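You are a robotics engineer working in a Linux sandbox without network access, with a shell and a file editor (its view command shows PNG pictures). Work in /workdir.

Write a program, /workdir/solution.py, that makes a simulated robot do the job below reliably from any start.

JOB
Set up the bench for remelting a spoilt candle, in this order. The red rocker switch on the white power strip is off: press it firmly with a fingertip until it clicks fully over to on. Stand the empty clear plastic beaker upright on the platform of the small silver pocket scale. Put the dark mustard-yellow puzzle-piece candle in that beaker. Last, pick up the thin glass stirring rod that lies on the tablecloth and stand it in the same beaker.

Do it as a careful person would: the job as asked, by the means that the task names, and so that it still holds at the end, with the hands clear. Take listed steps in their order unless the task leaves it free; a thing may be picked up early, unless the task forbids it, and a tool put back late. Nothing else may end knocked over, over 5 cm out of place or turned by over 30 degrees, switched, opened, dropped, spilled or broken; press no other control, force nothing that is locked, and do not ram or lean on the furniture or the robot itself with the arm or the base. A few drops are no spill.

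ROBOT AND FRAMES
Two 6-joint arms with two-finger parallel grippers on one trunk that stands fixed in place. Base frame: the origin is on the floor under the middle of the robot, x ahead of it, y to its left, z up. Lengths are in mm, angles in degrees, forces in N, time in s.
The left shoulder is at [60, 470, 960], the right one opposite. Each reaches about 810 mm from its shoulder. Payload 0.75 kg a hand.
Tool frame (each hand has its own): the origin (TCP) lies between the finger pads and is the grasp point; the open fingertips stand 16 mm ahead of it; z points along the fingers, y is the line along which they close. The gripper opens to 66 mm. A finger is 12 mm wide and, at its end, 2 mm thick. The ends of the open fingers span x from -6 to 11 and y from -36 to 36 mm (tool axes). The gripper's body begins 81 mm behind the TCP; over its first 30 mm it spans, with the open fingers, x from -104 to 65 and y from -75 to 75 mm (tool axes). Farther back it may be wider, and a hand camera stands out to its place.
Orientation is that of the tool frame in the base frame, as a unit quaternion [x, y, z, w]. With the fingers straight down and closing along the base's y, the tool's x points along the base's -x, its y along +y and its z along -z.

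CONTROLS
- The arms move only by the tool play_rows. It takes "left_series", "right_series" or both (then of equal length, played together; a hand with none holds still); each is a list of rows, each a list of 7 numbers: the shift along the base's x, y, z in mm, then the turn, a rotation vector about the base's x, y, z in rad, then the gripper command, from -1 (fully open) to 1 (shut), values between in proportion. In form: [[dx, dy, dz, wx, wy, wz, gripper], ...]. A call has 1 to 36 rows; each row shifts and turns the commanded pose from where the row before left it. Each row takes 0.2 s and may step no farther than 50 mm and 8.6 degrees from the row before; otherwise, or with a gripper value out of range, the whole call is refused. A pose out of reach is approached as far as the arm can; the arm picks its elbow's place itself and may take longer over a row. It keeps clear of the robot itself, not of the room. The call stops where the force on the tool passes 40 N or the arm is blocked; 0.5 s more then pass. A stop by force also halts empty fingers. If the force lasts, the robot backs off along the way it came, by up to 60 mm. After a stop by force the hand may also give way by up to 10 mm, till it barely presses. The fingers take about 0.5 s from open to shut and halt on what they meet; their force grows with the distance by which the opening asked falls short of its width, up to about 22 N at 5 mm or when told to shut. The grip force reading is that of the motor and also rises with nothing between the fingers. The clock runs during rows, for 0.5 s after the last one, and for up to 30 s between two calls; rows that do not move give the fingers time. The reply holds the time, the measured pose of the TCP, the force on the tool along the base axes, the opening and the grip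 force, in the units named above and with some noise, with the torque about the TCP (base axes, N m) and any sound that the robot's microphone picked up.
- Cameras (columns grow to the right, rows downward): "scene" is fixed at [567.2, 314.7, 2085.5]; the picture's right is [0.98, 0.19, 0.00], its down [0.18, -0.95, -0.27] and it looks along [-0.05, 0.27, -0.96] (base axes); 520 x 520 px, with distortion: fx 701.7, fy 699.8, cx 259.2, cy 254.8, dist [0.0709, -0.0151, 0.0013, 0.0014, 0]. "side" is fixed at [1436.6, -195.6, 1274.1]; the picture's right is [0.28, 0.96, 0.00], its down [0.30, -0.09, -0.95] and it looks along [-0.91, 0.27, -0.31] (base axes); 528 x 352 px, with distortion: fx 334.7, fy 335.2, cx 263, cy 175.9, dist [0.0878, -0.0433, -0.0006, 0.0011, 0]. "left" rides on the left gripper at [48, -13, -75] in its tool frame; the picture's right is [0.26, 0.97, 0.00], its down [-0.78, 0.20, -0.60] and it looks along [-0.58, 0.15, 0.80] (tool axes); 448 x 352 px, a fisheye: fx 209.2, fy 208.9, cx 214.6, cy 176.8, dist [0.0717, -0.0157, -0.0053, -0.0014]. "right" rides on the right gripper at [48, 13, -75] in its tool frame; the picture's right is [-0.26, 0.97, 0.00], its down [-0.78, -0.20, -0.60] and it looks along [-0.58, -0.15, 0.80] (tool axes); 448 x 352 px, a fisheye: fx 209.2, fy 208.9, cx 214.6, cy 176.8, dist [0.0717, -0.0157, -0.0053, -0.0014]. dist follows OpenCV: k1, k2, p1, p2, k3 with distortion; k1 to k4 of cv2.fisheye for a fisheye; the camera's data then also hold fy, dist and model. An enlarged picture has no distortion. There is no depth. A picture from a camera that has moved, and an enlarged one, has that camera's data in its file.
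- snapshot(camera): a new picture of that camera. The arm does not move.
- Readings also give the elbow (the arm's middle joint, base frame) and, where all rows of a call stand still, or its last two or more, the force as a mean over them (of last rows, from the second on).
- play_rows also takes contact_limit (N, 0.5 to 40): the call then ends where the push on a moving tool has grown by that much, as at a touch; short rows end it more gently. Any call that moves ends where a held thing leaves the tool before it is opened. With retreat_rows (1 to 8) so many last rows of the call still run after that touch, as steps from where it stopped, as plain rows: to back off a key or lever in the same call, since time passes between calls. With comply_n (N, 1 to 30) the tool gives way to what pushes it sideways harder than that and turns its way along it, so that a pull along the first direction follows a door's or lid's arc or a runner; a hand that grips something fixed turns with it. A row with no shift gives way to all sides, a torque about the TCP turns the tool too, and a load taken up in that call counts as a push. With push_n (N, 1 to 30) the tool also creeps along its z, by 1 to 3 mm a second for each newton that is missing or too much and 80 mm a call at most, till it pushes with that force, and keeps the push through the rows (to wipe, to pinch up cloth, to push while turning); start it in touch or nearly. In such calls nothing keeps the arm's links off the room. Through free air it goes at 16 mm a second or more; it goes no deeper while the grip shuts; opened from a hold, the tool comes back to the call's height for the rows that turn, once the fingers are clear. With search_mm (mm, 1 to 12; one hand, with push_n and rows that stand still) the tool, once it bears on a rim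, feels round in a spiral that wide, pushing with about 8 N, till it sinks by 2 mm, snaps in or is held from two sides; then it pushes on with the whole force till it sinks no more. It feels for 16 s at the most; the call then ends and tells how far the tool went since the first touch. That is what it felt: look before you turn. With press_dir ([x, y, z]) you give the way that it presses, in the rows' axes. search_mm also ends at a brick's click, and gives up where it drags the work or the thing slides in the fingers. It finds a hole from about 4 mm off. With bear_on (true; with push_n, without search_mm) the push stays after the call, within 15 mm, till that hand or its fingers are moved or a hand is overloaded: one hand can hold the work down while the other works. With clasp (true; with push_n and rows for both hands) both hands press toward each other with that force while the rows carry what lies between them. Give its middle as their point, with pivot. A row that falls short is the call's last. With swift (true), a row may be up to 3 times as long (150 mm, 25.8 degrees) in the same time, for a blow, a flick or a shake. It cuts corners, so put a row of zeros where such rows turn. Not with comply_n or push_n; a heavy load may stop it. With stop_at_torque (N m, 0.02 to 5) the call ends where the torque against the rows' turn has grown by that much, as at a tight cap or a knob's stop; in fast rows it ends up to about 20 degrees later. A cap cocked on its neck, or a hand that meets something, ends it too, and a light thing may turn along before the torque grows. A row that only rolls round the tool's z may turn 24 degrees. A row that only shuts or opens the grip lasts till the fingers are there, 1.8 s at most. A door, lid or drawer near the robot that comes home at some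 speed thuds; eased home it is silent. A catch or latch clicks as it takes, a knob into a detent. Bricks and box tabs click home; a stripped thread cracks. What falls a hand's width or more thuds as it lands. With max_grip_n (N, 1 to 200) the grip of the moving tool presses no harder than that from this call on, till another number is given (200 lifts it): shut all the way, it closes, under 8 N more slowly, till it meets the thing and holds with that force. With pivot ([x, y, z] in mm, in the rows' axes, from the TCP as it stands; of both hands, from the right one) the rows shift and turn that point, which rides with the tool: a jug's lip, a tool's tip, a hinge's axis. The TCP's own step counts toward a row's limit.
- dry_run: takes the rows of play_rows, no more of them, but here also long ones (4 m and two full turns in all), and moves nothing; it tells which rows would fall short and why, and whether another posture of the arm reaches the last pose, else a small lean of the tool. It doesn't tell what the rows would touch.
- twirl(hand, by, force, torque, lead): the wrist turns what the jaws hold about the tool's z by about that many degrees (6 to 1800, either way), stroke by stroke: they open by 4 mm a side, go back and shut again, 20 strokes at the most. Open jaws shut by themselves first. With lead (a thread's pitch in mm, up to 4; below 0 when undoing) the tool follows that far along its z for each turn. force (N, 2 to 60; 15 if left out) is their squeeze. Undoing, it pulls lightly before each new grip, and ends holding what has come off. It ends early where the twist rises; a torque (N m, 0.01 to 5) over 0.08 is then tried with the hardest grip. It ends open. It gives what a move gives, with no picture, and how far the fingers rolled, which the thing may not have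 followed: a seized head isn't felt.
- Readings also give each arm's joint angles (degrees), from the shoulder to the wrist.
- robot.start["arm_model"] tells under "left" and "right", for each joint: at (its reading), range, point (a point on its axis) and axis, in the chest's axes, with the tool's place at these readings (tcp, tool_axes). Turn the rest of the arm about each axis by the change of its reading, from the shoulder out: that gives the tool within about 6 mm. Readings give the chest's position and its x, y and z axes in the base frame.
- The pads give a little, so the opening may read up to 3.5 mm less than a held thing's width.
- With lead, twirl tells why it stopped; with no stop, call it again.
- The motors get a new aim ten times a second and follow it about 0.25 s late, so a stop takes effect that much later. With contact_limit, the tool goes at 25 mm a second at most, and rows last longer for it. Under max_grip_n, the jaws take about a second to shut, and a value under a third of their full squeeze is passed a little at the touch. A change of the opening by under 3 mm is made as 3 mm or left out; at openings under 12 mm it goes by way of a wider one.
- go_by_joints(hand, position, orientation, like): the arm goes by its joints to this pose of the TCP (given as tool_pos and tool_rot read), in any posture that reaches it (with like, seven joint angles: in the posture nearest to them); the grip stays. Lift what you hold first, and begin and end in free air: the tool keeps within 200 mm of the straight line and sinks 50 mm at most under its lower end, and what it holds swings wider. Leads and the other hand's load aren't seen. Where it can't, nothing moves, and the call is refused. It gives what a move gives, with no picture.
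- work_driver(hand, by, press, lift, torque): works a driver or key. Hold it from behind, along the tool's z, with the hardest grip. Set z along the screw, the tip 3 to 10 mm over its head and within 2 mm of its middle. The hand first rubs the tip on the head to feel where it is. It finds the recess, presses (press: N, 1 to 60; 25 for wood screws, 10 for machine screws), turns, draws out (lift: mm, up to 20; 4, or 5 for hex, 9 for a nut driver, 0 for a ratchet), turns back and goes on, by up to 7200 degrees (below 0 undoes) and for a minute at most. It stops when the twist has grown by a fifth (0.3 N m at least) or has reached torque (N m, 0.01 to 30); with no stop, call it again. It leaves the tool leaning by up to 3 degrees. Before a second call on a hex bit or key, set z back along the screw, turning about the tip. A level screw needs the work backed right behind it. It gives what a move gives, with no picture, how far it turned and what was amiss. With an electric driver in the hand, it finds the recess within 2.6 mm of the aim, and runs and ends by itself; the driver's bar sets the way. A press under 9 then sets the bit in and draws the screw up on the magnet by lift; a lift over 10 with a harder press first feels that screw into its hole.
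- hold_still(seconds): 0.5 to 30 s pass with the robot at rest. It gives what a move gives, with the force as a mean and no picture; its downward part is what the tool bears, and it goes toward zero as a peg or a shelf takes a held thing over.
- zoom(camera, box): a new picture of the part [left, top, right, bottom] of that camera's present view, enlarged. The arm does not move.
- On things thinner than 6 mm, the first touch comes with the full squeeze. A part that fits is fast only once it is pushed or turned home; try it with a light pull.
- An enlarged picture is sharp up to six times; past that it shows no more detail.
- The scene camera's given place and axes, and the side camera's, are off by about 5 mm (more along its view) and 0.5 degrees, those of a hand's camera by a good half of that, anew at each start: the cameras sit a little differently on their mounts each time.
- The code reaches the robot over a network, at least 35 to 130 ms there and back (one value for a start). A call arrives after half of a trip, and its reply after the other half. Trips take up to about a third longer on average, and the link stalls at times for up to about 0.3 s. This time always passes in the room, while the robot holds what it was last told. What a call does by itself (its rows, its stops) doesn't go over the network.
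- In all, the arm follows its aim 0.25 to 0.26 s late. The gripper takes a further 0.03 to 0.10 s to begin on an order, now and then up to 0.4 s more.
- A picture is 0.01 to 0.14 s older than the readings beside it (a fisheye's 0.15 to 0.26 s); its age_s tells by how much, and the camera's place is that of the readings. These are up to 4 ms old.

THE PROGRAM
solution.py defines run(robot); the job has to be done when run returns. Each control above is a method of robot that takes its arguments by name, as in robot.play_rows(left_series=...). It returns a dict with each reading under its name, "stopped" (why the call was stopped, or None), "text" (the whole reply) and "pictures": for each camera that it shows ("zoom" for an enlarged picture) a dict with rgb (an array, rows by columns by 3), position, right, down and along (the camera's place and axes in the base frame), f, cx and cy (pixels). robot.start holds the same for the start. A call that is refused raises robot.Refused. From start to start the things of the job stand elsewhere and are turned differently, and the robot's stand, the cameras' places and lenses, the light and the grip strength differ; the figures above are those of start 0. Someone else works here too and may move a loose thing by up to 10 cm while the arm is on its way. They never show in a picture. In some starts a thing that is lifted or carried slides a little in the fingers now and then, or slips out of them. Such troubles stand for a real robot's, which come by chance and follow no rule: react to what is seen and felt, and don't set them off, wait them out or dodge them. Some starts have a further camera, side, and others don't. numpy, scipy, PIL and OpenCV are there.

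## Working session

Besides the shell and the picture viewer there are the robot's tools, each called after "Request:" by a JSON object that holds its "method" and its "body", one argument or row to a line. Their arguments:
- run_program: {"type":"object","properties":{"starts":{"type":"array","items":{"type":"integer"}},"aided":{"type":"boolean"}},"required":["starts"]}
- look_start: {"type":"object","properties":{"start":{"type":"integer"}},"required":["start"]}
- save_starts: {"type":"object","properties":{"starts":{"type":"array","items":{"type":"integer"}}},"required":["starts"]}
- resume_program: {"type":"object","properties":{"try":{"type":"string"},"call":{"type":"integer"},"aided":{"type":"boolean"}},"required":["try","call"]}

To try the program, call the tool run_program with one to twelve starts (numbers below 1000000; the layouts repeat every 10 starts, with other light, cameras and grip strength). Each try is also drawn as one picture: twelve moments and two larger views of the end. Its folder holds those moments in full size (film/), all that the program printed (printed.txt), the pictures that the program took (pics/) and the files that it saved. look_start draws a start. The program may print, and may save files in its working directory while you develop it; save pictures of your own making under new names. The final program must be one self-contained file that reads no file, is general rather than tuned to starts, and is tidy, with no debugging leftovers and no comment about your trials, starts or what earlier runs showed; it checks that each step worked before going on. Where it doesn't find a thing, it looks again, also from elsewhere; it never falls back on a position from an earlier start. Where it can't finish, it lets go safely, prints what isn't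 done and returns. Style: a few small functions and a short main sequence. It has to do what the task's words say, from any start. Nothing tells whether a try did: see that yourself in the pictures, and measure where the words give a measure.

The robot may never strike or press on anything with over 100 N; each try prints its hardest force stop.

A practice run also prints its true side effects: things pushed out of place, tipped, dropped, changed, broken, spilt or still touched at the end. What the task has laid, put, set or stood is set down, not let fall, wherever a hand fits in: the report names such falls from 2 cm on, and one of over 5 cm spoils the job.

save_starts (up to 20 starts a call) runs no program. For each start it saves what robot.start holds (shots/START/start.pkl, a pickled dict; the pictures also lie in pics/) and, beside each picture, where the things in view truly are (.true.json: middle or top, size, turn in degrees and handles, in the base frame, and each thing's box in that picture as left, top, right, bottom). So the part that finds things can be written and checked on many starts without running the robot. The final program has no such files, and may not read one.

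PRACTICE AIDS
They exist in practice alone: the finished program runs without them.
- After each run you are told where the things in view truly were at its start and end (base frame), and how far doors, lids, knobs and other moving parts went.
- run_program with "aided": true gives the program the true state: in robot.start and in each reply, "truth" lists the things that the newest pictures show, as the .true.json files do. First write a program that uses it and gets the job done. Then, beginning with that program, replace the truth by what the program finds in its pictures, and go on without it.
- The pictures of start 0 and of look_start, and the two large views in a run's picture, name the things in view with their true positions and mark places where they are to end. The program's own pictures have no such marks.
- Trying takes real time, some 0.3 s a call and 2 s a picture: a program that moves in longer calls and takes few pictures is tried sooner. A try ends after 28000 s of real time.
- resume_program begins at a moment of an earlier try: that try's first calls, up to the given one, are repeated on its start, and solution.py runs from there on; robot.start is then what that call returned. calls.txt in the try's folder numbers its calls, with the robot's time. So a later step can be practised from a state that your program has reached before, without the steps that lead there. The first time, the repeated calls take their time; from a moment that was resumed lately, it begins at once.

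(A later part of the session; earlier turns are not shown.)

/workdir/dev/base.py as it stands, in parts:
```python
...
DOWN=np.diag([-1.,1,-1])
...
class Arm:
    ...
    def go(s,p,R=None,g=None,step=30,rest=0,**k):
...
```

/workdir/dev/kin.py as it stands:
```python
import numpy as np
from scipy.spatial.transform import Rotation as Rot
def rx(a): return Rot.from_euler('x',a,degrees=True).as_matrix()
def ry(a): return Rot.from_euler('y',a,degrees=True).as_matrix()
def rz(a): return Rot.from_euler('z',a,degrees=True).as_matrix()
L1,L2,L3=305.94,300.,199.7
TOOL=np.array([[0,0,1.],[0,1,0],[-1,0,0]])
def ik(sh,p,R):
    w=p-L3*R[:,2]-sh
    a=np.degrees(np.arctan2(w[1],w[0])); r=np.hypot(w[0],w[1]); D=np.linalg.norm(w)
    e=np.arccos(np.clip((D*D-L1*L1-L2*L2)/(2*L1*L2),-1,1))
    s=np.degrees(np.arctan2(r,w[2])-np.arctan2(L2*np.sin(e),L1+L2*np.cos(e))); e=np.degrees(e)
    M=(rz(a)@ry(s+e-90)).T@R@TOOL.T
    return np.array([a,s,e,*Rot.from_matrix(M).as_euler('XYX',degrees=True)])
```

```bash
cd /workdir
cat dev/base.py - > solution.py <<'E'
import builtins
def run(robot):
    global print
    print=lambda *a:None
    A={n:Arm(robot,n) for n in('left','right')}
    for n,sg in(('left',1),('right',-1)):
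        A[n].go([240,sg*450,1110],DOWN,g=-1,rest=1)
    r=robot.snapshot(camera='scene'); scene=r['pictures']['scene']
    tiles=[]
    for x in(0,167,334):
        for y in(0,167,334):
            tiles.append(robot.zoom(camera='scene',box=[x,y,x+186,y+186])['pictures']['zoom'])
    pickle.dump(dict(start=robot.start,truth=r['truth'],scene=scene,tiles=tiles),open('data.pkl','wb'))
E
```

```text
(no output)
```

Request:
{"method": "run_program", "body": {
  "starts": [20,21,22,23,24,25,26,27,28,29],
  "aided": true
}}

```text
start 20: the program ran to its end; ended at 5 s after 12 calls; force stops 0; side effects: none; picture: runs/008_start20/film.png
truly, at the start (base frame, mm): power strip switch middle [464.0, 836.0, 790.0], turned to -12.0 degrees (shut -12.0, open 12.0); plastic beaker middle [734.0, 498.0, 805.0], turned -144.0 degrees; scale platform top [625.0, 653.0, 777.0], turned -45.0 degrees; puzzle piece candle middle [616.0, 418.0, 782.0], turned 100.0 degrees; glass stirring rod middle [491.0, 463.0, 762.0], turned -45.0 degrees; wax beaker top [734.0, 498.0, 764.0], turned -144.0 degrees
truly, at the end (base frame, mm): power strip switch middle [464.0, 836.0, 790.0], turned to -12.0 degrees (shut -12.0, open 12.0); plastic beaker middle [734.0, 498.0, 805.0], turned -144.0 degrees; scale platform top [625.0, 653.0, 777.0], turned -45.0 degrees; puzzle piece candle middle [616.0, 418.0, 782.0], turned 100.0 degrees; glass stirring rod middle [491.0, 463.0, 762.0], turned -45.0 degrees; wax beaker top [734.0, 498.0, 764.0], turned -144.0 degrees
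truly, parts that move: power strip switch turns from -12 (shut) to 12 (open) degrees: -12 at the start, -12 to -12 on the way, -12 at the end

start 21: the program ran to its end; ended at 8 s after 12 calls; force stops 0; side effects: none; picture: runs/008_start21/film.png
truly, at the start (base frame, mm): power strip switch middle [519.0, 263.0, 790.0], turned to -12.0 degrees (shut -12.0, open 12.0); plastic beaker middle [398.0, -105.0, 805.0], turned -34.0 degrees; scale platform top [504.0, 20.0, 777.0], turned -90.0 degrees; puzzle piece candle middle [312.0, -108.0, 782.0], turned 60.0 degrees; glass stirring rod middle [275.0, -20.0, 762.0], turned -90.0 degrees; wax beaker top [398.0, -105.0, 764.0], turned -34.0 degrees; tare key middle [440.0, 6.0, 775.0], slid to -0.0 (shut 0.0, open 2.0); scale power key middle [440.0, 34.0, 775.0], slid to -0.0 (shut 0.0, open 2.0); pocket scale middle [480.0, 20.0, 768.0], turned -90.0 degrees; paper tissue middle [573.0, -187.0, 762.0], its own corners [[595.0, -142.0, 760.0], [591.0, -141.0, 761.0], [590.0, -141.0, 761.0], [594.0, -143.0, 762.0]], 29% lying open; paper tissue middle [574.0, -202.0, 765.0], its own corners [[588.0, -154.0, 762.0], [584.0, -153.0, 762.0], [584.0, -154.0, 763.0], [588.0, -155.0, 764.0]], 28% lying open; paper tissue middle [581.0, -213.0, 767.0], its own corners [[585.0, -164.0, 766.0], [581.0, -164.0, 766.0], [581.0, -164.0, 767.0], [585.0, -164.0, 767.0]], 29% lying open; wood slice coaster middle [664.0, -51.0, 765.0], turned -50.0 degrees; wicked tealight tin middle [675.0, -167.0, 770.0], turned 126.0 degrees
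truly, at the end (base frame, mm): power strip switch middle [519.0, 263.0, 790.0], turned to -12.0 degrees (shut -12.0, open 12.0); plastic beaker middle [398.0, -105.0, 805.0], turned -34.0 degrees; scale platform top [504.0, 20.0, 777.0], turned -90.0 degrees; puzzle piece candle middle [312.0, -108.0, 782.0], turned 60.0 degrees; glass stirring rod middle [275.0, -20.0, 762.0], turned -90.0 degrees; wax beaker top [398.0, -105.0, 764.0], turned -34.0 degrees
truly, parts that move: power strip switch turns from -12 (shut) to 12 (open) degrees: -12 at the start, -12 to -12 on the way, -12 at the end; tare key slides from 0 (shut) to 2 (open) mm: -0 at the start, -0 to -0 on the way, -0 at the end; scale power key slides from 0 (shut) to 2 (open) mm: -0 at the start, -0 to -0 on the way, -0 at the end

start 22: the program ran to its end; ended at 7 s after 12 calls; force stops 0; side effects: none; picture: runs/008_start22/film.png
truly, at the start (base frame, mm): power strip switch middle [519.0, 263.0, 790.0], turned to -12.0 degrees (shut -12.0, open 12.0); plastic beaker middle [473.0, -116.0, 805.0], turned 112.0 degrees; scale platform top [504.0, 20.0, 777.0], turned -90.0 degrees; puzzle piece candle middle [352.0, 81.0, 782.0], turned 2.0 degrees; glass stirring rod middle [275.0, -20.0, 762.0], turned -90.0 degrees; wax beaker top [473.0, -116.0, 764.0], turned 112.0 degrees; tare key middle [440.0, 6.0, 775.0], slid to -0.0 (shut 0.0, open 2.0); scale power key middle [440.0, 34.0, 775.0], slid to -0.0 (shut 0.0, open 2.0); pocket scale middle [480.0, 20.0, 768.0], turned -90.0 degrees; paper tissue middle [573.0, -187.0, 762.0], its own corners [[595.0, -142.0, 760.0], [591.0, -141.0, 761.0], [590.0, -141.0, 761.0], [594.0, -143.0, 762.0]], 29% lying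 open; paper tissue middle [574.0, -202.0, 765.0], its own corners [[588.0, -154.0, 762.0], [584.0, -153.0, 762.0], [584.0, -154.0, 763.0], [588.0, -155.0, 764.0]], 28% lying open; paper tissue middle [581.0, -213.0, 767.0], its own corners [[585.0, -164.0, 766.0], [581.0, -164.0, 766.0], [581.0, -164.0, 767.0], [585.0, -164.0, 767.0]], 29% lying open; hot plate cord middle [538.0, 207.0, 749.0]; power strip middle [563.0, 263.0, 774.0], turned -90.0 degrees; hot plate plug middle [600.0, 263.0, 790.0], turned -90.0 degrees; wood slice coaster middle [664.0, -51.0, 765.0], turned -50.0 degrees
truly, at the end (base frame, mm): power strip switch middle [519.0, 263.0, 790.0], turned to -12.0 degrees (shut -12.0, open 12.0); plastic beaker middle [473.0, -116.0, 805.0], turned 112.0 degrees; scale platform top [504.0, 20.0, 777.0], turned -90.0 degrees; puzzle piece candle middle [352.0, 81.0, 782.0], turned 2.0 degrees; glass stirring rod middle [275.0, -20.0, 762.0], turned -90.0 degrees; wax beaker top [473.0, -116.0, 764.0], turned 112.0 degrees
truly, parts that move: power strip switch turns from -12 (shut) to 12 (open) degrees: -12 at the start, -12 to -12 on the way, -12 at the end; tare key slides from 0 (shut) to 2 (open) mm: -0 at the start, -0 to -0 on the way, -0 at the end; scale power key slides from 0 (shut) to 2 (open) mm: -0 at the start, -0 to -0 on the way, -0 at the end

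start 23: the program ran to its end; ended at 7 s after 12 calls; force stops 0; side effects: none; picture: runs/008_start23/film.png
truly, at the start (base frame, mm): power strip switch middle [519.0, 263.0, 790.0], turned to -12.0 degrees (shut -12.0, open 12.0); plastic beaker middle [474.0, -96.0, 805.0], turned -159.0 degrees; scale platform top [504.0, 20.0, 777.0], turned -90.0 degrees; puzzle piece candle middle [454.0, -178.0, 782.0], turned 109.0 degrees; glass stirring rod middle [275.0, -20.0, 762.0], turned -90.0 degrees; wax beaker top [474.0, -96.0, 764.0], turned -159.0 degrees; scale power key middle [440.0, 34.0, 775.0], slid to -0.0 (shut 0.0, open 2.0); tare key middle [440.0, 6.0, 775.0], slid to -0.0 (shut 0.0, open 2.0); pocket scale middle [480.0, 20.0, 768.0], turned -90.0 degrees; hot plate cord middle [538.0, 207.0, 749.0]; power strip middle [563.0, 263.0, 774.0], turned -90.0 degrees; hot plate plug middle [600.0, 263.0, 790.0], turned -90.0 degrees; empty tealight tin middle [663.0, 302.0, 847.0], turned -74.0 degrees; empty tealight tin middle [653.0, 322.0, 840.0], turned -91.0 degrees; empty tealight tin middle [675.0, 306.0, 868.0], turned -93.0 degrees; empty tealight tin middle [650.0, 346.0, 855.0], turned -90.0 degrees
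truly, at the end (base frame, mm): power strip switch middle [519.0, 263.0, 790.0], turned to -12.0 degrees (shut -12.0, open 12.0); plastic beaker middle [474.0, -96.0, 805.0], turned -159.0 degrees; scale platform top [504.0, 20.0, 777.0], turned -90.0 degrees; puzzle piece candle middle [454.0, -178.0, 782.0], turned 109.0 degrees; glass stirring rod middle [275.0, -20.0, 762.0], turned -90.0 degrees; wax beaker top [474.0, -96.0, 764.0], turned -159.0 degrees
truly, parts that move: power strip switch turns from -12 (shut) to 12 (open) degrees: -12 at the start, -12 to -12 on the way, -12 at the end; scale power key slides from 0 (shut) to 2 (open) mm: -0 at the start, -0 to -0 on the way, -0 at the end; tare key slides from 0 (shut) to 2 (open) mm: -0 at the start, -0 to -0 on the way, -0 at the end

start 24: the program ran to its end; ended at 7 s after 12 calls; force stops 0; side effects: none; picture: runs/008_start24/film.png
truly, at the start (base frame, mm): power strip switch middle [519.0, 263.0, 790.0], turned to -12.0 degrees (shut -12.0, open 12.0); plastic beaker middle [450.0, -156.0, 805.0], turned -129.0 degrees; scale platform top [504.0, 20.0, 777.0], turned -90.0 degrees; puzzle piece candle middle [319.0, -70.0, 782.0], turned -105.0 degrees; glass stirring rod middle [275.0, -20.0, 762.0], turned -90.0 degrees; wax beaker top [450.0, -156.0, 764.0], turned -129.0 degrees; scale power key middle [440.0, 34.0, 775.0], slid to -0.0 (shut 0.0, open 2.0); tare key middle [440.0, 6.0, 775.0], slid to -0.0 (shut 0.0, open 2.0); pocket scale middle [480.0, 20.0, 768.0], turned -90.0 degrees; hot plate cord middle [538.0, 207.0, 749.0]; power strip middle [563.0, 263.0, 774.0], turned -90.0 degrees; hot plate plug middle [600.0, 263.0, 790.0], turned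 -90.0 degrees; empty tealight tin middle [663.0, 302.0, 847.0], turned -74.0 degrees; empty tealight tin middle [653.0, 322.0, 840.0], turned -91.0 degrees; empty tealight tin middle [675.0, 306.0, 868.0], turned -93.0 degrees; empty tealight tin middle [650.0, 346.0, 855.0], turned -90.0 degrees
truly, at the end (base frame, mm): power strip switch middle [519.0, 263.0, 790.0], turned to -12.0 degrees (shut -12.0, open 12.0); plastic beaker middle [450.0, -156.0, 805.0], turned -129.0 degrees; scale platform top [504.0, 20.0, 777.0], turned -90.0 degrees; puzzle piece candle middle [319.0, -70.0, 782.0], turned -105.0 degrees; glass stirring rod middle [275.0, -20.0, 762.0], turned -90.0 degrees; wax beaker top [450.0, -156.0, 764.0], turned -129.0 degrees
truly, parts that move: power strip switch turns from -12 (shut) to 12 (open) degrees: -12 at the start, -12 to -12 on the way, -12 at the end; scale power key slides from 0 (shut) to 2 (open) mm: -0 at the start, -0 to -0 on the way, -0 at the end; tare key slides from 0 (shut) to 2 (open) mm: -0 at the start, -0 to -0 on the way, -0 at the end

start 25: the program ran to its end; ended at 7 s after 12 calls; force stops 0; side effects: none; picture: runs/008_start25/film.png
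truly, at the start (base frame, mm): power strip switch middle [569.0, 413.0, 790.0], turned to -12.0 degrees (shut -12.0, open 12.0); plastic beaker middle [509.0, -64.0, 805.0], turned -18.0 degrees; scale platform top [554.0, 170.0, 777.0], turned -90.0 degrees; puzzle piece candle middle [330.0, 39.0, 782.0], turned 142.0 degrees; glass stirring rod middle [325.0, 130.0, 762.0], turned -90.0 degrees; wax beaker top [509.0, -64.0, 764.0], turned -18.0 degrees; scale power key middle [490.0, 184.0, 775.0], slid to -0.0 (shut 0.0, open 2.0); tare key middle [490.0, 156.0, 775.0], slid to -0.0 (shut 0.0, open 2.0); pocket scale middle [530.0, 170.0, 768.0], turned -90.0 degrees; hot plate cord middle [588.0, 357.0, 749.0]; power strip middle [613.0, 413.0, 774.0], turned -90.0 degrees; hot plate plug middle [650.0, 413.0, 790.0], turned -90.0 degrees
truly, at the end (base frame, mm): power strip switch middle [569.0, 413.0, 790.0], turned to -12.0 degrees (shut -12.0, open 12.0); plastic beaker middle [509.0, -64.0, 805.0], turned -18.0 degrees; scale platform top [554.0, 170.0, 777.0], turned -90.0 degrees; puzzle piece candle middle [330.0, 39.0, 782.0], turned 142.0 degrees; glass stirring rod middle [325.0, 130.0, 762.0], turned -90.0 degrees; wax beaker top [509.0, -64.0, 764.0], turned -18.0 degrees
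truly, parts that move: power strip switch turns from -12 (shut) to 12 (open) degrees: -12 at the start, -12 to -12 on the way, -12 at the end; scale power key slides from 0 (shut) to 2 (open) mm: -0 at the start, -0 to -0 on the way, -0 at the end; tare key slides from 0 (shut) to 2 (open) mm: -0 at the start, -0 to -0 on the way, -0 at the end

start 26: the program ran to its end; ended at 7 s after 12 calls; force stops 0; side effects: none; picture: runs/008_start26/film.png
truly, at the start (base frame, mm): power strip switch middle [569.0, 413.0, 790.0], turned to -12.0 degrees (shut -12.0, open 12.0); plastic beaker middle [429.0, 30.0, 805.0], turned -148.0 degrees; scale platform top [554.0, 170.0, 777.0], turned -90.0 degrees; puzzle piece candle middle [407.0, -51.0, 782.0], turned -165.0 degrees; glass stirring rod middle [325.0, 130.0, 762.0], turned -90.0 degrees; wax beaker top [429.0, 30.0, 764.0], turned -148.0 degrees; tare key middle [490.0, 156.0, 775.0], slid to -0.0 (shut 0.0, open 2.0); scale power key middle [490.0, 184.0, 775.0], slid to -0.0 (shut 0.0, open 2.0); pocket scale middle [530.0, 170.0, 768.0], turned -90.0 degrees; paper tissue middle [623.0, -37.0, 762.0], its own corners [[645.0, 8.0, 760.0], [641.0, 9.0, 761.0], [640.0, 9.0, 761.0], [644.0, 7.0, 762.0]], 29% lying open; paper tissue middle [624.0, -52.0, 765.0], its own corners [[638.0, -4.0, 762.0], [634.0, -3.0, 762.0], [634.0, -4.0, 763.0], [638.0, -5.0, 764.0]], 28% lying open; paper tissue middle [631.0, -63.0, 767.0], its own corners [[635.0, -14.0, 766.0], [631.0, -14.0, 766.0], [631.0, -14.0, 767.0], [635.0, -14.0, 767.0]], 29% lying open
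truly, at the end (base frame, mm): power strip switch middle [569.0, 413.0, 790.0], turned to -12.0 degrees (shut -12.0, open 12.0); plastic beaker middle [429.0, 30.0, 805.0], turned -148.0 degrees; scale platform top [554.0, 170.0, 777.0], turned -90.0 degrees; puzzle piece candle middle [407.0, -51.0, 782.0], turned -165.0 degrees; glass stirring rod middle [325.0, 130.0, 762.0], turned -90.0 degrees; wax beaker top [429.0, 30.0, 764.0], turned -148.0 degrees
truly, parts that move: power strip switch turns from -12 (shut) to 12 (open) degrees: -12 at the start, -12 to -12 on the way, -12 at the end; tare key slides from 0 (shut) to 2 (open) mm: -0 at the start, -0 to -0 on the way, -0 at the end; scale power key slides from 0 (shut) to 2 (open) mm: -0 at the start, -0 to -0 on the way, -0 at the end

start 27: the program ran to its end; ended at 7 s after 12 calls; force stops 0; side effects: none; picture: runs/008_start27/film.png
truly, at the start (base frame, mm): power strip switch middle [519.0, 313.0, 790.0], turned to -12.0 degrees (shut -12.0, open 12.0); plastic beaker middle [430.0, -68.0, 805.0], turned 41.0 degrees; scale platform top [504.0, 70.0, 777.0], turned -90.0 degrees; puzzle piece candle middle [413.0, 121.0, 782.0], turned 175.0 degrees; glass stirring rod middle [275.0, 30.0, 762.0], turned -90.0 degrees; wax beaker top [430.0, -68.0, 764.0], turned 41.0 degrees; tare key middle [440.0, 56.0, 775.0], slid to -0.0 (shut 0.0, open 2.0); scale power key middle [440.0, 84.0, 775.0], slid to -0.0 (shut 0.0, open 2.0); pocket scale middle [480.0, 70.0, 768.0], turned -90.0 degrees; paper tissue middle [573.0, -137.0, 762.0], its own corners [[595.0, -92.0, 760.0], [591.0, -91.0, 761.0], [590.0, -91.0, 761.0], [594.0, -93.0, 762.0]], 29% lying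 open; paper tissue middle [574.0, -152.0, 765.0], its own corners [[588.0, -104.0, 762.0], [584.0, -104.0, 762.0], [584.0, -104.0, 763.0], [588.0, -105.0, 764.0]], 28% lying open; paper tissue middle [581.0, -164.0, 767.0], its own corners [[585.0, -114.0, 766.0], [581.0, -114.0, 766.0], [581.0, -114.0, 767.0], [585.0, -115.0, 767.0]], 29% lying open; wicked tealight tin middle [675.0, -118.0, 770.0], turned 126.0 degrees; wood slice coaster middle [664.0, -1.0, 765.0], turned -50.0 degrees; wicked tealight tin middle [667.0, -231.0, 770.0], turned 4.0 degrees; hot plate cord middle [538.0, 257.0, 749.0]
truly, at the end (base frame, mm): power strip switch middle [519.0, 313.0, 790.0], turned to -12.0 degrees (shut -12.0, open 12.0); plastic beaker middle [430.0, -68.0, 805.0], turned 41.0 degrees; scale platform top [504.0, 70.0, 777.0], turned -90.0 degrees; puzzle piece candle middle [413.0, 121.0, 782.0], turned 175.0 degrees; glass stirring rod middle [275.0, 30.0, 762.0], turned -90.0 degrees; wax beaker top [430.0, -68.0, 764.0], turned 41.0 degrees
truly, parts that move: power strip switch turns from -12 (shut) to 12 (open) degrees: -12 at the start, -12 to -12 on the way, -12 at the end; tare key slides from 0 (shut) to 2 (open) mm: -0 at the start, -0 to -0 on the way, -0 at the end; scale power key slides from 0 (shut) to 2 (open) mm: -0 at the start, -0 to -0 on the way, -0 at the end

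start 28: the program ran to its end; ended at 7 s after 12 calls; force stops 0; side effects: none; picture: runs/008_start28/film.png
truly, at the start (base frame, mm): power strip switch middle [519.0, 313.0, 790.0], turned to -12.0 degrees (shut -12.0, open 12.0); plastic beaker middle [447.0, -80.0, 805.0], turned -80.0 degrees; scale platform top [504.0, 70.0, 777.0], turned -90.0 degrees; puzzle piece candle middle [364.0, -68.0, 782.0], turned -173.0 degrees; glass stirring rod middle [275.0, 30.0, 762.0], turned -90.0 degrees; wax beaker top [447.0, -80.0, 764.0], turned -80.0 degrees; scale power key middle [440.0, 84.0, 775.0], slid to -0.0 (shut 0.0, open 2.0); tare key middle [440.0, 56.0, 775.0], slid to -0.0 (shut 0.0, open 2.0); pocket scale middle [480.0, 70.0, 768.0], turned -90.0 degrees; paper tissue middle [573.0, -137.0, 762.0], its own corners [[595.0, -92.0, 760.0], [591.0, -91.0, 761.0], [590.0, -91.0, 761.0], [594.0, -93.0, 762.0]], 29% lying open; paper tissue middle [574.0, -152.0, 765.0], its own corners [[588.0, -104.0, 762.0], [584.0, -104.0, 762.0], [584.0, -104.0, 763.0], [588.0, -105.0, 764.0]], 28% lying open; paper tissue middle [581.0, -164.0, 767.0], its own corners [[585.0, -114.0, 766.0], [581.0, -114.0, 766.0], [581.0, -114.0, 767.0], [585.0, -115.0, 767.0]], 29% lying open; hot plate cord middle [538.0, 257.0, 749.0]; power strip middle [563.0, 313.0, 774.0], turned -90.0 degrees; hot plate plug middle [600.0, 313.0, 790.0], turned -90.0 degrees; wood slice coaster middle [664.0, -1.0, 765.0], turned -50.0 degrees
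truly, at the end (base frame, mm): power strip switch middle [519.0, 313.0, 790.0], turned to -12.0 degrees (shut -12.0, open 12.0); plastic beaker middle [447.0, -80.0, 805.0], turned -80.0 degrees; scale platform top [504.0, 70.0, 777.0], turned -90.0 degrees; puzzle piece candle middle [364.0, -68.0, 782.0], turned -173.0 degrees; glass stirring rod middle [275.0, 30.0, 762.0], turned -90.0 degrees; wax beaker top [447.0, -80.0, 764.0], turned -80.0 degrees
truly, parts that move: power strip switch turns from -12 (shut) to 12 (open) degrees: -12 at the start, -12 to -12 on the way, -12 at the end; scale power key slides from 0 (shut) to 2 (open) mm: -0 at the start, -0 to -0 on the way, -0 at the end; tare key slides from 0 (shut) to 2 (open) mm: -0 at the start, -0 to -0 on the way, -0 at the end

start 29: the program ran to its end; ended at 8 s after 12 calls; force stops 0; side effects: none; picture: runs/008_start29/film.png
truly, at the start (base frame, mm): power strip switch middle [569.0, 413.0, 790.0], turned to -12.0 degrees (shut -12.0, open 12.0); plastic beaker middle [451.0, -29.0, 805.0], turned -170.0 degrees; scale platform top [554.0, 170.0, 777.0], turned -90.0 degrees; puzzle piece candle middle [379.0, 196.0, 782.0], turned -137.0 degrees; glass stirring rod middle [325.0, 130.0, 762.0], turned -90.0 degrees; wax beaker top [451.0, -29.0, 764.0], turned -170.0 degrees; tare key middle [490.0, 156.0, 775.0], slid to -0.0 (shut 0.0, open 2.0); scale power key middle [490.0, 184.0, 775.0], slid to -0.0 (shut 0.0, open 2.0); pocket scale middle [530.0, 170.0, 768.0], turned -90.0 degrees; paper tissue middle [623.0, -37.0, 762.0], its own corners [[645.0, 8.0, 760.0], [641.0, 9.0, 761.0], [640.0, 9.0, 761.0], [644.0, 7.0, 762.0]], 29% lying open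; paper tissue middle [624.0, -52.0, 765.0], its own corners [[638.0, -4.0, 762.0], [634.0, -4.0, 762.0], [634.0, -4.0, 763.0], [638.0, -5.0, 764.0]], 28% lying open; paper tissue middle [631.0, -64.0, 767.0], its own corners [[635.0, -14.0, 766.0], [631.0, -14.0, 766.0], [631.0, -14.0, 767.0], [635.0, -15.0, 767.0]], 29% lying open
truly, at the end (base frame, mm): power strip switch middle [569.0, 413.0, 790.0], turned to -12.0 degrees (shut -12.0, open 12.0); plastic beaker middle [451.0, -29.0, 805.0], turned -170.0 degrees; scale platform top [554.0, 170.0, 777.0], turned -90.0 degrees; puzzle piece candle middle [379.0, 196.0, 782.0], turned -137.0 degrees; glass stirring rod middle [325.0, 130.0, 762.0], turned -90.0 degrees; wax beaker top [451.0, -29.0, 764.0], turned -170.0 degrees
truly, parts that move: power strip switch turns from -12 (shut) to 12 (open) degrees: -12 at the start, -12 to -12 on the way, -12 at the end; tare key slides from 0 (shut) to 2 (open) mm: -0 at the start, -0 to -0 on the way, -0 at the end; scale power key slides from 0 (shut) to 2 (open) mm: -0 at the start, -0 to -0 on the way, -0 at the end
```

```bash
cd /workdir && ls && cat dev/vis.py && cat dev/kin.py && cat dev/base.py && cat mont.py
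```

```text
dev
mont.py
pics
runs
shots
solution.py
start0
t1.py
t2.py
t3.py
t4.py
t5.py
t6.py
import numpy as np, cv2
from scipy.spatial.transform import Rotation as Rot
from scipy.optimize import least_squares
from scipy import ndimage
TABLE=760.
def rv(v): return Rot.from_rotvec(v).as_matrix()
def vr(R): return Rot.from_matrix(R).as_rotvec()
def axes(pic): return np.column_stack([pic['right'],pic['down'],pic['along']])
def project(pic,X):
    c=(np.asarray(X,float)-pic['position'])@axes(pic)
    k=pic.get('dist')
    if pic.get('model')=='fisheye':
        r=np.hypot(c[...,0],c[...,1])+1e-9; t=np.minimum(np.arctan2(r,c[...,2]),1.5); t2=t*t
        s=t*(1+t2*(k[0]+t2*(k[1]+t2*(k[2]+t2*k[3]))))/r
        x,y=c[...,0]*s,c[...,1]*s
    else:
        z=np.maximum(c[...,2],1e-3); x,y=c[...,0]/z,c[...,1]/z
        if k is not None:
            r2=np.minimum(x*x+y*y,1.2); s=1+r2*(k[0]+r2*k[1])
            x,y=x*s+2*k[2]*x*y+k[3]*(r2+2*x*x),y*s+k[2]*(r2+2*y*y)+2*k[3]*x*y
    return np.stack([pic['cx']+pic['f']*x,pic['cy']+pic.get('fy',pic['f'])*y],-1)
def sample(pic,X,img=None):
    uv=project(pic,X).astype(np.float32)
    return cv2.remap(pic['rgb'] if img is None else img,uv[...,0],uv[...,1],cv2.INTER_LINEAR)
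def grid(c,half,z,step=1.):
    a=np.arange(-half,half+step/2,step)
    x,y=np.meshgrid(c[0]+a,c[1]+a,indexing='ij')
    return np.stack([x,y,np.full_like(x,z)],-1)
def disc(d): return cv2.getStructuringElement(cv2.MORPH_ELLIPSE,(d,d))
def ink(flat):
    g=cv2.GaussianBlur(flat.astype(np.float32).mean(2),(0,0),0.8)
    cloth=cv2.blur(cv2.morphologyEx(g,cv2.MORPH_CLOSE,np.ones((19,19),np.uint8)),(9,9))+1
    white=np.percentile(g[g>0],90) if g.any() else 1
    bad=cv2.dilate(((g<0.25*white)|(cloth<0.45*white)).astype(np.uint8),disc(7))>0
    return np.where(bad,0,np.clip(1-g/cloth-0.06,0,0.4)).astype(np.float32),bad
class Map:
    def __init__(s,pics,c,half=400):
        s.c,s.half=np.array(c[:2]),half
        G=grid(c,half,TABLE); s.flat=np.zeros(G.shape,np.uint8); s.ink=np.zeros(G.shape[:2],np.float32); s.bad=np.ones(G.shape[:2],bool)
        for p in pics:
            f=sample(p,G); i,b=ink(f); m=cv2.erode((f.max(2)>0).astype(np.uint8),disc(9))>0
            s.flat[m]=f[m]; s.ink[m]=i[m]; s.bad[m]=b[m]
        f=cv2.GaussianBlur(s.flat.astype(np.float32),(0,0),1.5)
        green=(2*f[...,1]-f[...,0]-f[...,2])/(f.sum(2)+1)
        green-=np.median(green[(s.ink==0)&~s.bad])
        d=cv2.GaussianBlur(s.ink*(green>0.015),(0,0),7)
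        s.spots=np.argwhere((d==ndimage.maximum_filter(d,15))&(d>0.06))
def moved(pic,p,R):
    return dict(pic,position=p,right=R[:,0],down=R[:,1],along=R[:,2])
def unit(v): return v/np.linalg.norm(v,axis=-1,keepdims=True)
def matches(M,pic,S,blur):
    P,H=22,330
    p=pic['position']
    c=np.round((p+pic['along']*100)[:2]-M.c).astype(int)
    G=grid(M.c+c,H,TABLE)
    I,bad=ink(sample(pic,G)); I=cv2.GaussianBlur(I,(0,0),blur); K=cv2.GaussianBlur(M.ink,(0,0),blur)
    pts,seen=[],[]
    for i,j in M.spots:
        a,b=i-M.half-c[0]+H,j-M.half-c[1]+H
        if min(a,b,2*H-a,2*H-b)<P+S or min(i,j,2*M.half-i,2*M.half-j)<P: continue
        if np.linalg.norm(G[a,b]-p)>3.2*(p[2]-TABLE): continue
        sc=cv2.matchTemplate(I[a-P-S:a+P+S+1,b-P-S:b+P+S+1],K[i-P:i+P+1,j-P:j+P+1],cv2.TM_CCOEFF_NORMED)
        u,v=np.unravel_index(sc.argmax(),sc.shape)
        if sc[u,v]<0.65 or min(u,v)==0 or max(u,v)==2*S: continue
        sub=lambda l,m,r:(l-r)/(2*(l-2*m+r)-1e-9)
        pts.append(G[a,b]); seen.append(G[a,b]+[u-S+sub(*sc[u-1:u+2,v]),v-S+sub(*sc[u,v-1:v+2]),0]-p)
    return np.reshape(pts,(-1,3)),unit(np.reshape(seen,(-1,3)))@axes(pic)
def locate(M,pic,search=((55,2.5),(12,1.2),(5,0.5))):
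    p0,R0=pic['position'],axes(pic); x=np.zeros(6)
    for S,blur in search:
        pts,dirs=matches(M,moved(pic,p0+x[:3],rv(x[3:])@R0),S,blur)
        if len(pts)<5: return None
        res=lambda x:unit((pts-p0-x[:3])@(rv(x[3:])@R0))-dirs
        if S>20:
            want,got=unit(pts-p0),dirs@R0.T
            guesses=[np.r_[0,0,0,Rot.align_vectors(want[[i,j]],got[[i,j]])[0].as_rotvec()] for i in range(len(pts)) for j in range(i)]
            x=min(guesses,key=lambda x:np.minimum(np.linalg.norm(res(x),axis=1),0.05).sum()+np.linalg.norm(x)*0.1)
        for scale in ((0.02,0.008) if S>20 else (0.008,0.003)):
            x=least_squares(lambda x:np.r_[res(x).ravel()/scale,x[:3]/40,x[3:]/0.3],x,loss='cauchy',x_scale=[100]*3+[1]*3).x
    e=np.linalg.norm(res(x),axis=1)
    return p0+x[:3],rv(x[3:])@R0,int((e<0.005).sum()),len(e),np.median(e)
def tip_corners(pic,p,R,width,C=(5.5,0,16)):
    gray=cv2.GaussianBlur(pic['rgb'].astype(np.float32).mean(2),(0,0),0.7)
    dark=cv2.morphologyEx((gray<0.33*np.percentile(gray,90)).astype(np.uint8),cv2.MORPH_OPEN,disc(3))
    out=[]
    for s in (-1,1):
        corner=np.array([C[0],s*(width/2+C[1]),C[2]])
        tip,back=project(pic,p+(corner+np.array([[0,0,0],[-6,s*4,-6]]))@R.T)
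        near=cv2.circle(np.zeros_like(dark),tuple(int(v) for v in tip),50,1,-1)
        n,labels,stats,_=cv2.connectedComponentsWithStats(dark*near)
        if n<2: return None
        pts=np.argwhere(labels==1+stats[1:,4].argmax())[:,::-1]
        way=(tip-back)/np.linalg.norm(tip-back)
        h=pts@way
        out.append(pts[h>h.max()-0.7].mean(0)+way)
    return np.array(out)
import numpy as np
from scipy.spatial.transform import Rotation as Rot
def rx(a): return Rot.from_euler('x',a,degrees=True).as_matrix()
def ry(a): return Rot.from_euler('y',a,degrees=True).as_matrix()
def rz(a): return Rot.from_euler('z',a,degrees=True).as_matrix()
L1,L2,L3=305.94,300.,199.7
TOOL=np.array([[0,0,1.],[0,1,0],[-1,0,0]])
def ik(sh,p,R):
    w=p-L3*R[:,2]-sh
    a=np.degrees(np.arctan2(w[1],w[0])); r=np.hypot(w[0],w[1]); D=np.linalg.norm(w)
    e=np.arccos(np.clip((D*D-L1*L1-L2*L2)/(2*L1*L2),-1,1))
    s=np.degrees(np.arctan2(r,w[2])-np.arctan2(L2*np.sin(e),L1+L2*np.cos(e))); e=np.degrees(e)
    M=(rz(a)@ry(s+e-90)).T@R@TOOL.T
    return np.array([a,s,e,*Rot.from_matrix(M).as_euler('XYX',degrees=True)])
import numpy as np, cv2, pickle, time
from scipy.spatial.transform import Rotation as Rot
np.set_printoptions(precision=1,suppress=True,linewidth=150)
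DOWN=np.diag([-1.,1,-1])
def rv(v): return Rot.from_rotvec(v).as_matrix()
def vr(R): return Rot.from_matrix(R).as_rotvec()
def Rz(a): return rv([0,0,np.radians(a)])
def Ry(a): return rv([0,np.radians(a),0])
def Rx(a): return rv([np.radians(a),0,0])
def proj(p,X):
    d=np.array(X,float)-p['position']; return p['cx']+p['f']*(d@p['right'])/(d@p['along']), p['cy']+p['f']*(d@p['down'])/(d@p['along'])
class Arm:
    def __init__(s,robot,n):
        s.robot,s.n=robot,n; s.read(robot.start); s.cp,s.cR=s.p.copy(),s.R.copy(); s.g=-1
    def read(s,r):
        s.r=r; s.p=np.array(r[s.n+'_tool_pos']); s.R=Rot.from_quat(r[s.n+'_tool_rot']).as_matrix(); s.q=np.array(r[s.n+'_joint angles'])
    def go(s,p,R=None,g=None,step=30,rest=0,**k):
        R=s.cR if R is None else R
        if g is not None: s.g=g
        d=np.array(p,float)-s.cp; w=vr(R@s.cR.T)
        n=int(max(1,np.ceil(np.linalg.norm(d)/step),np.ceil(np.degrees(np.linalg.norm(w))/7)))
        rows=[[*(d/n),*(w/n),s.g]]*n+[[0]*6+[s.g]]*rest
        r=s.robot.play_rows(**{s.n+'_series':[[float(x) for x in row] for row in rows]},**k); s.read(r); s.cp,s.cR=np.array(p,float),R
        print(s.n,'t',r['time'],'cmd',s.cp,'err',s.p-s.cp,np.degrees(vr(s.R@s.cR.T)),'F',r[s.n+'_contact_force'],'w',r[s.n+'_grip_width'],r['stopped'])
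        return r
def zoom_at(robot,cam,X,h):
    cx,cy=proj(robot.start['pictures'][cam],X)
    H,W=robot.start['pictures'][cam]['rgb'].shape[:2]
    cx=np.clip(cx,h,W-h);cy=np.clip(cy,h,H-h)
    return robot.zoom(camera=cam,box=[int(cx-h),int(cy-h),int(cx+h),int(cy+h)])['pictures']['zoom']
import cv2,numpy as np,sys
def mont(files,out,cols=3,w=520):
    ims=[]
    for f in files:
        im=cv2.imread(f) if isinstance(f,str) else f
        s=w/im.shape[1]; im=cv2.resize(im,(w,int(round(im.shape[0]*s))),interpolation=cv2.INTER_CUBIC if s>1 else cv2.INTER_AREA)
        if isinstance(f,str): cv2.putText(im,'/'.join(f.split('/')[-3::2])[:-4],(3,12),0,0.4,(0,255,255),1)
        ims.append(im)
    rows=[]
    for i in range(0,len(ims),cols):
        r=ims[i:i+cols]; h=max(x.shape[0] for x in r)
        a=np.zeros((h,w*cols,3),np.uint8)
        for j,x in enumerate(r): a[:x.shape[0],j*w:(j+1)*w]=x
        rows.append(a)
    cv2.imwrite(out,np.vstack(rows))
if __name__=='__main__':
    mont(sys.argv[3:],'pics/a.png',int(sys.argv[1]),int(sys.argv[2]))
```

```bash
cd /workdir && cat solution.py && ls runs runs/008_start20 dev && cat dev/t5.py
```

```text
import numpy as np, cv2, pickle, time
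from scipy.spatial.transform import Rotation as Rot
np.set_printoptions(precision=1,suppress=True,linewidth=150)
DOWN=np.diag([-1.,1,-1])
def rv(v): return Rot.from_rotvec(v).as_matrix()
def vr(R): return Rot.from_matrix(R).as_rotvec()
def Rz(a): return rv([0,0,np.radians(a)])
def Ry(a): return rv([0,np.radians(a),0])
def Rx(a): return rv([np.radians(a),0,0])
def proj(p,X):
    d=np.array(X,float)-p['position']; return p['cx']+p['f']*(d@p['right'])/(d@p['along']), p['cy']+p['f']*(d@p['down'])/(d@p['along'])
class Arm:
    def __init__(s,robot,n):
        s.robot,s.n=robot,n; s.read(robot.start); s.cp,s.cR=s.p.copy(),s.R.copy(); s.g=-1
    def read(s,r):
        s.r=r; s.p=np.array(r[s.n+'_tool_pos']); s.R=Rot.from_quat(r[s.n+'_tool_rot']).as_matrix(); s.q=np.array(r[s.n+'_joint angles'])
    def go(s,p,R=None,g=None,step=30,rest=0,**k):
        R=s.cR if R is None else R
        if g is not None: s.g=g
        d=np.array(p,float)-s.cp; w=vr(R@s.cR.T)
        n=int(max(1,np.ceil(np.linalg.norm(d)/step),np.ceil(np.degrees(np.linalg.norm(w))/7)))
        rows=[[*(d/n),*(w/n),s.g]]*n+[[0]*6+[s.g]]*rest
        r=s.robot.play_rows(**{s.n+'_series':[[float(x) for x in row] for row in rows]},**k); s.read(r); s.cp,s.cR=np.array(p,float),R
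        print(s.n,'t',r['time'],'cmd',s.cp,'err',s.p-s.cp,np.degrees(vr(s.R@s.cR.T)),'F',r[s.n+'_contact_force'],'w',r[s.n+'_grip_width'],r['stopped'])
        return r
def zoom_at(robot,cam,X,h):
    cx,cy=proj(robot.start['pictures'][cam],X)
    H,W=robot.start['pictures'][cam]['rgb'].shape[:2]
    cx=np.clip(cx,h,W-h);cy=np.clip(cy,h,H-h)
    return robot.zoom(camera=cam,box=[int(cx-h),int(cy-h),int(cx+h),int(cy+h)])['pictures']['zoom']
import builtins
def run(robot):
    global print
    print=lambda *a:None
    A={n:Arm(robot,n) for n in('left','right')}
    for n,sg in(('left',1),('right',-1)):
        A[n].go([240,sg*450,1110],DOWN,g=-1,rest=1)
    r=robot.snapshot(camera='scene'); scene=r['pictures']['scene']
    tiles=[]
    for x in(0,167,334):
        for y in(0,167,334):
            tiles.append(robot.zoom(camera='scene',box=[x,y,x+186,y+186])['pictures']['zoom'])
    pickle.dump(dict(start=robot.start,truth=r['truth'],scene=scene,tiles=tiles),open('data.pkl','wb'))
dev:
base.py
kin.py
vis.py

runs:
002_start3
003_start3
004_start3
005_start3
006_start0
006_start3
006_start6
007_start1
007_start2
007_start8
008_start20
008_start21
008_start22
008_start23
008_start24
008_start25
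008_start26
008_start27
008_start28
008_start29

runs/008_start20:
calls.txt
data.pkl
film
film.png
pics
printed.txt
solution.pycat: dev/t5.py: No such file or directory
```

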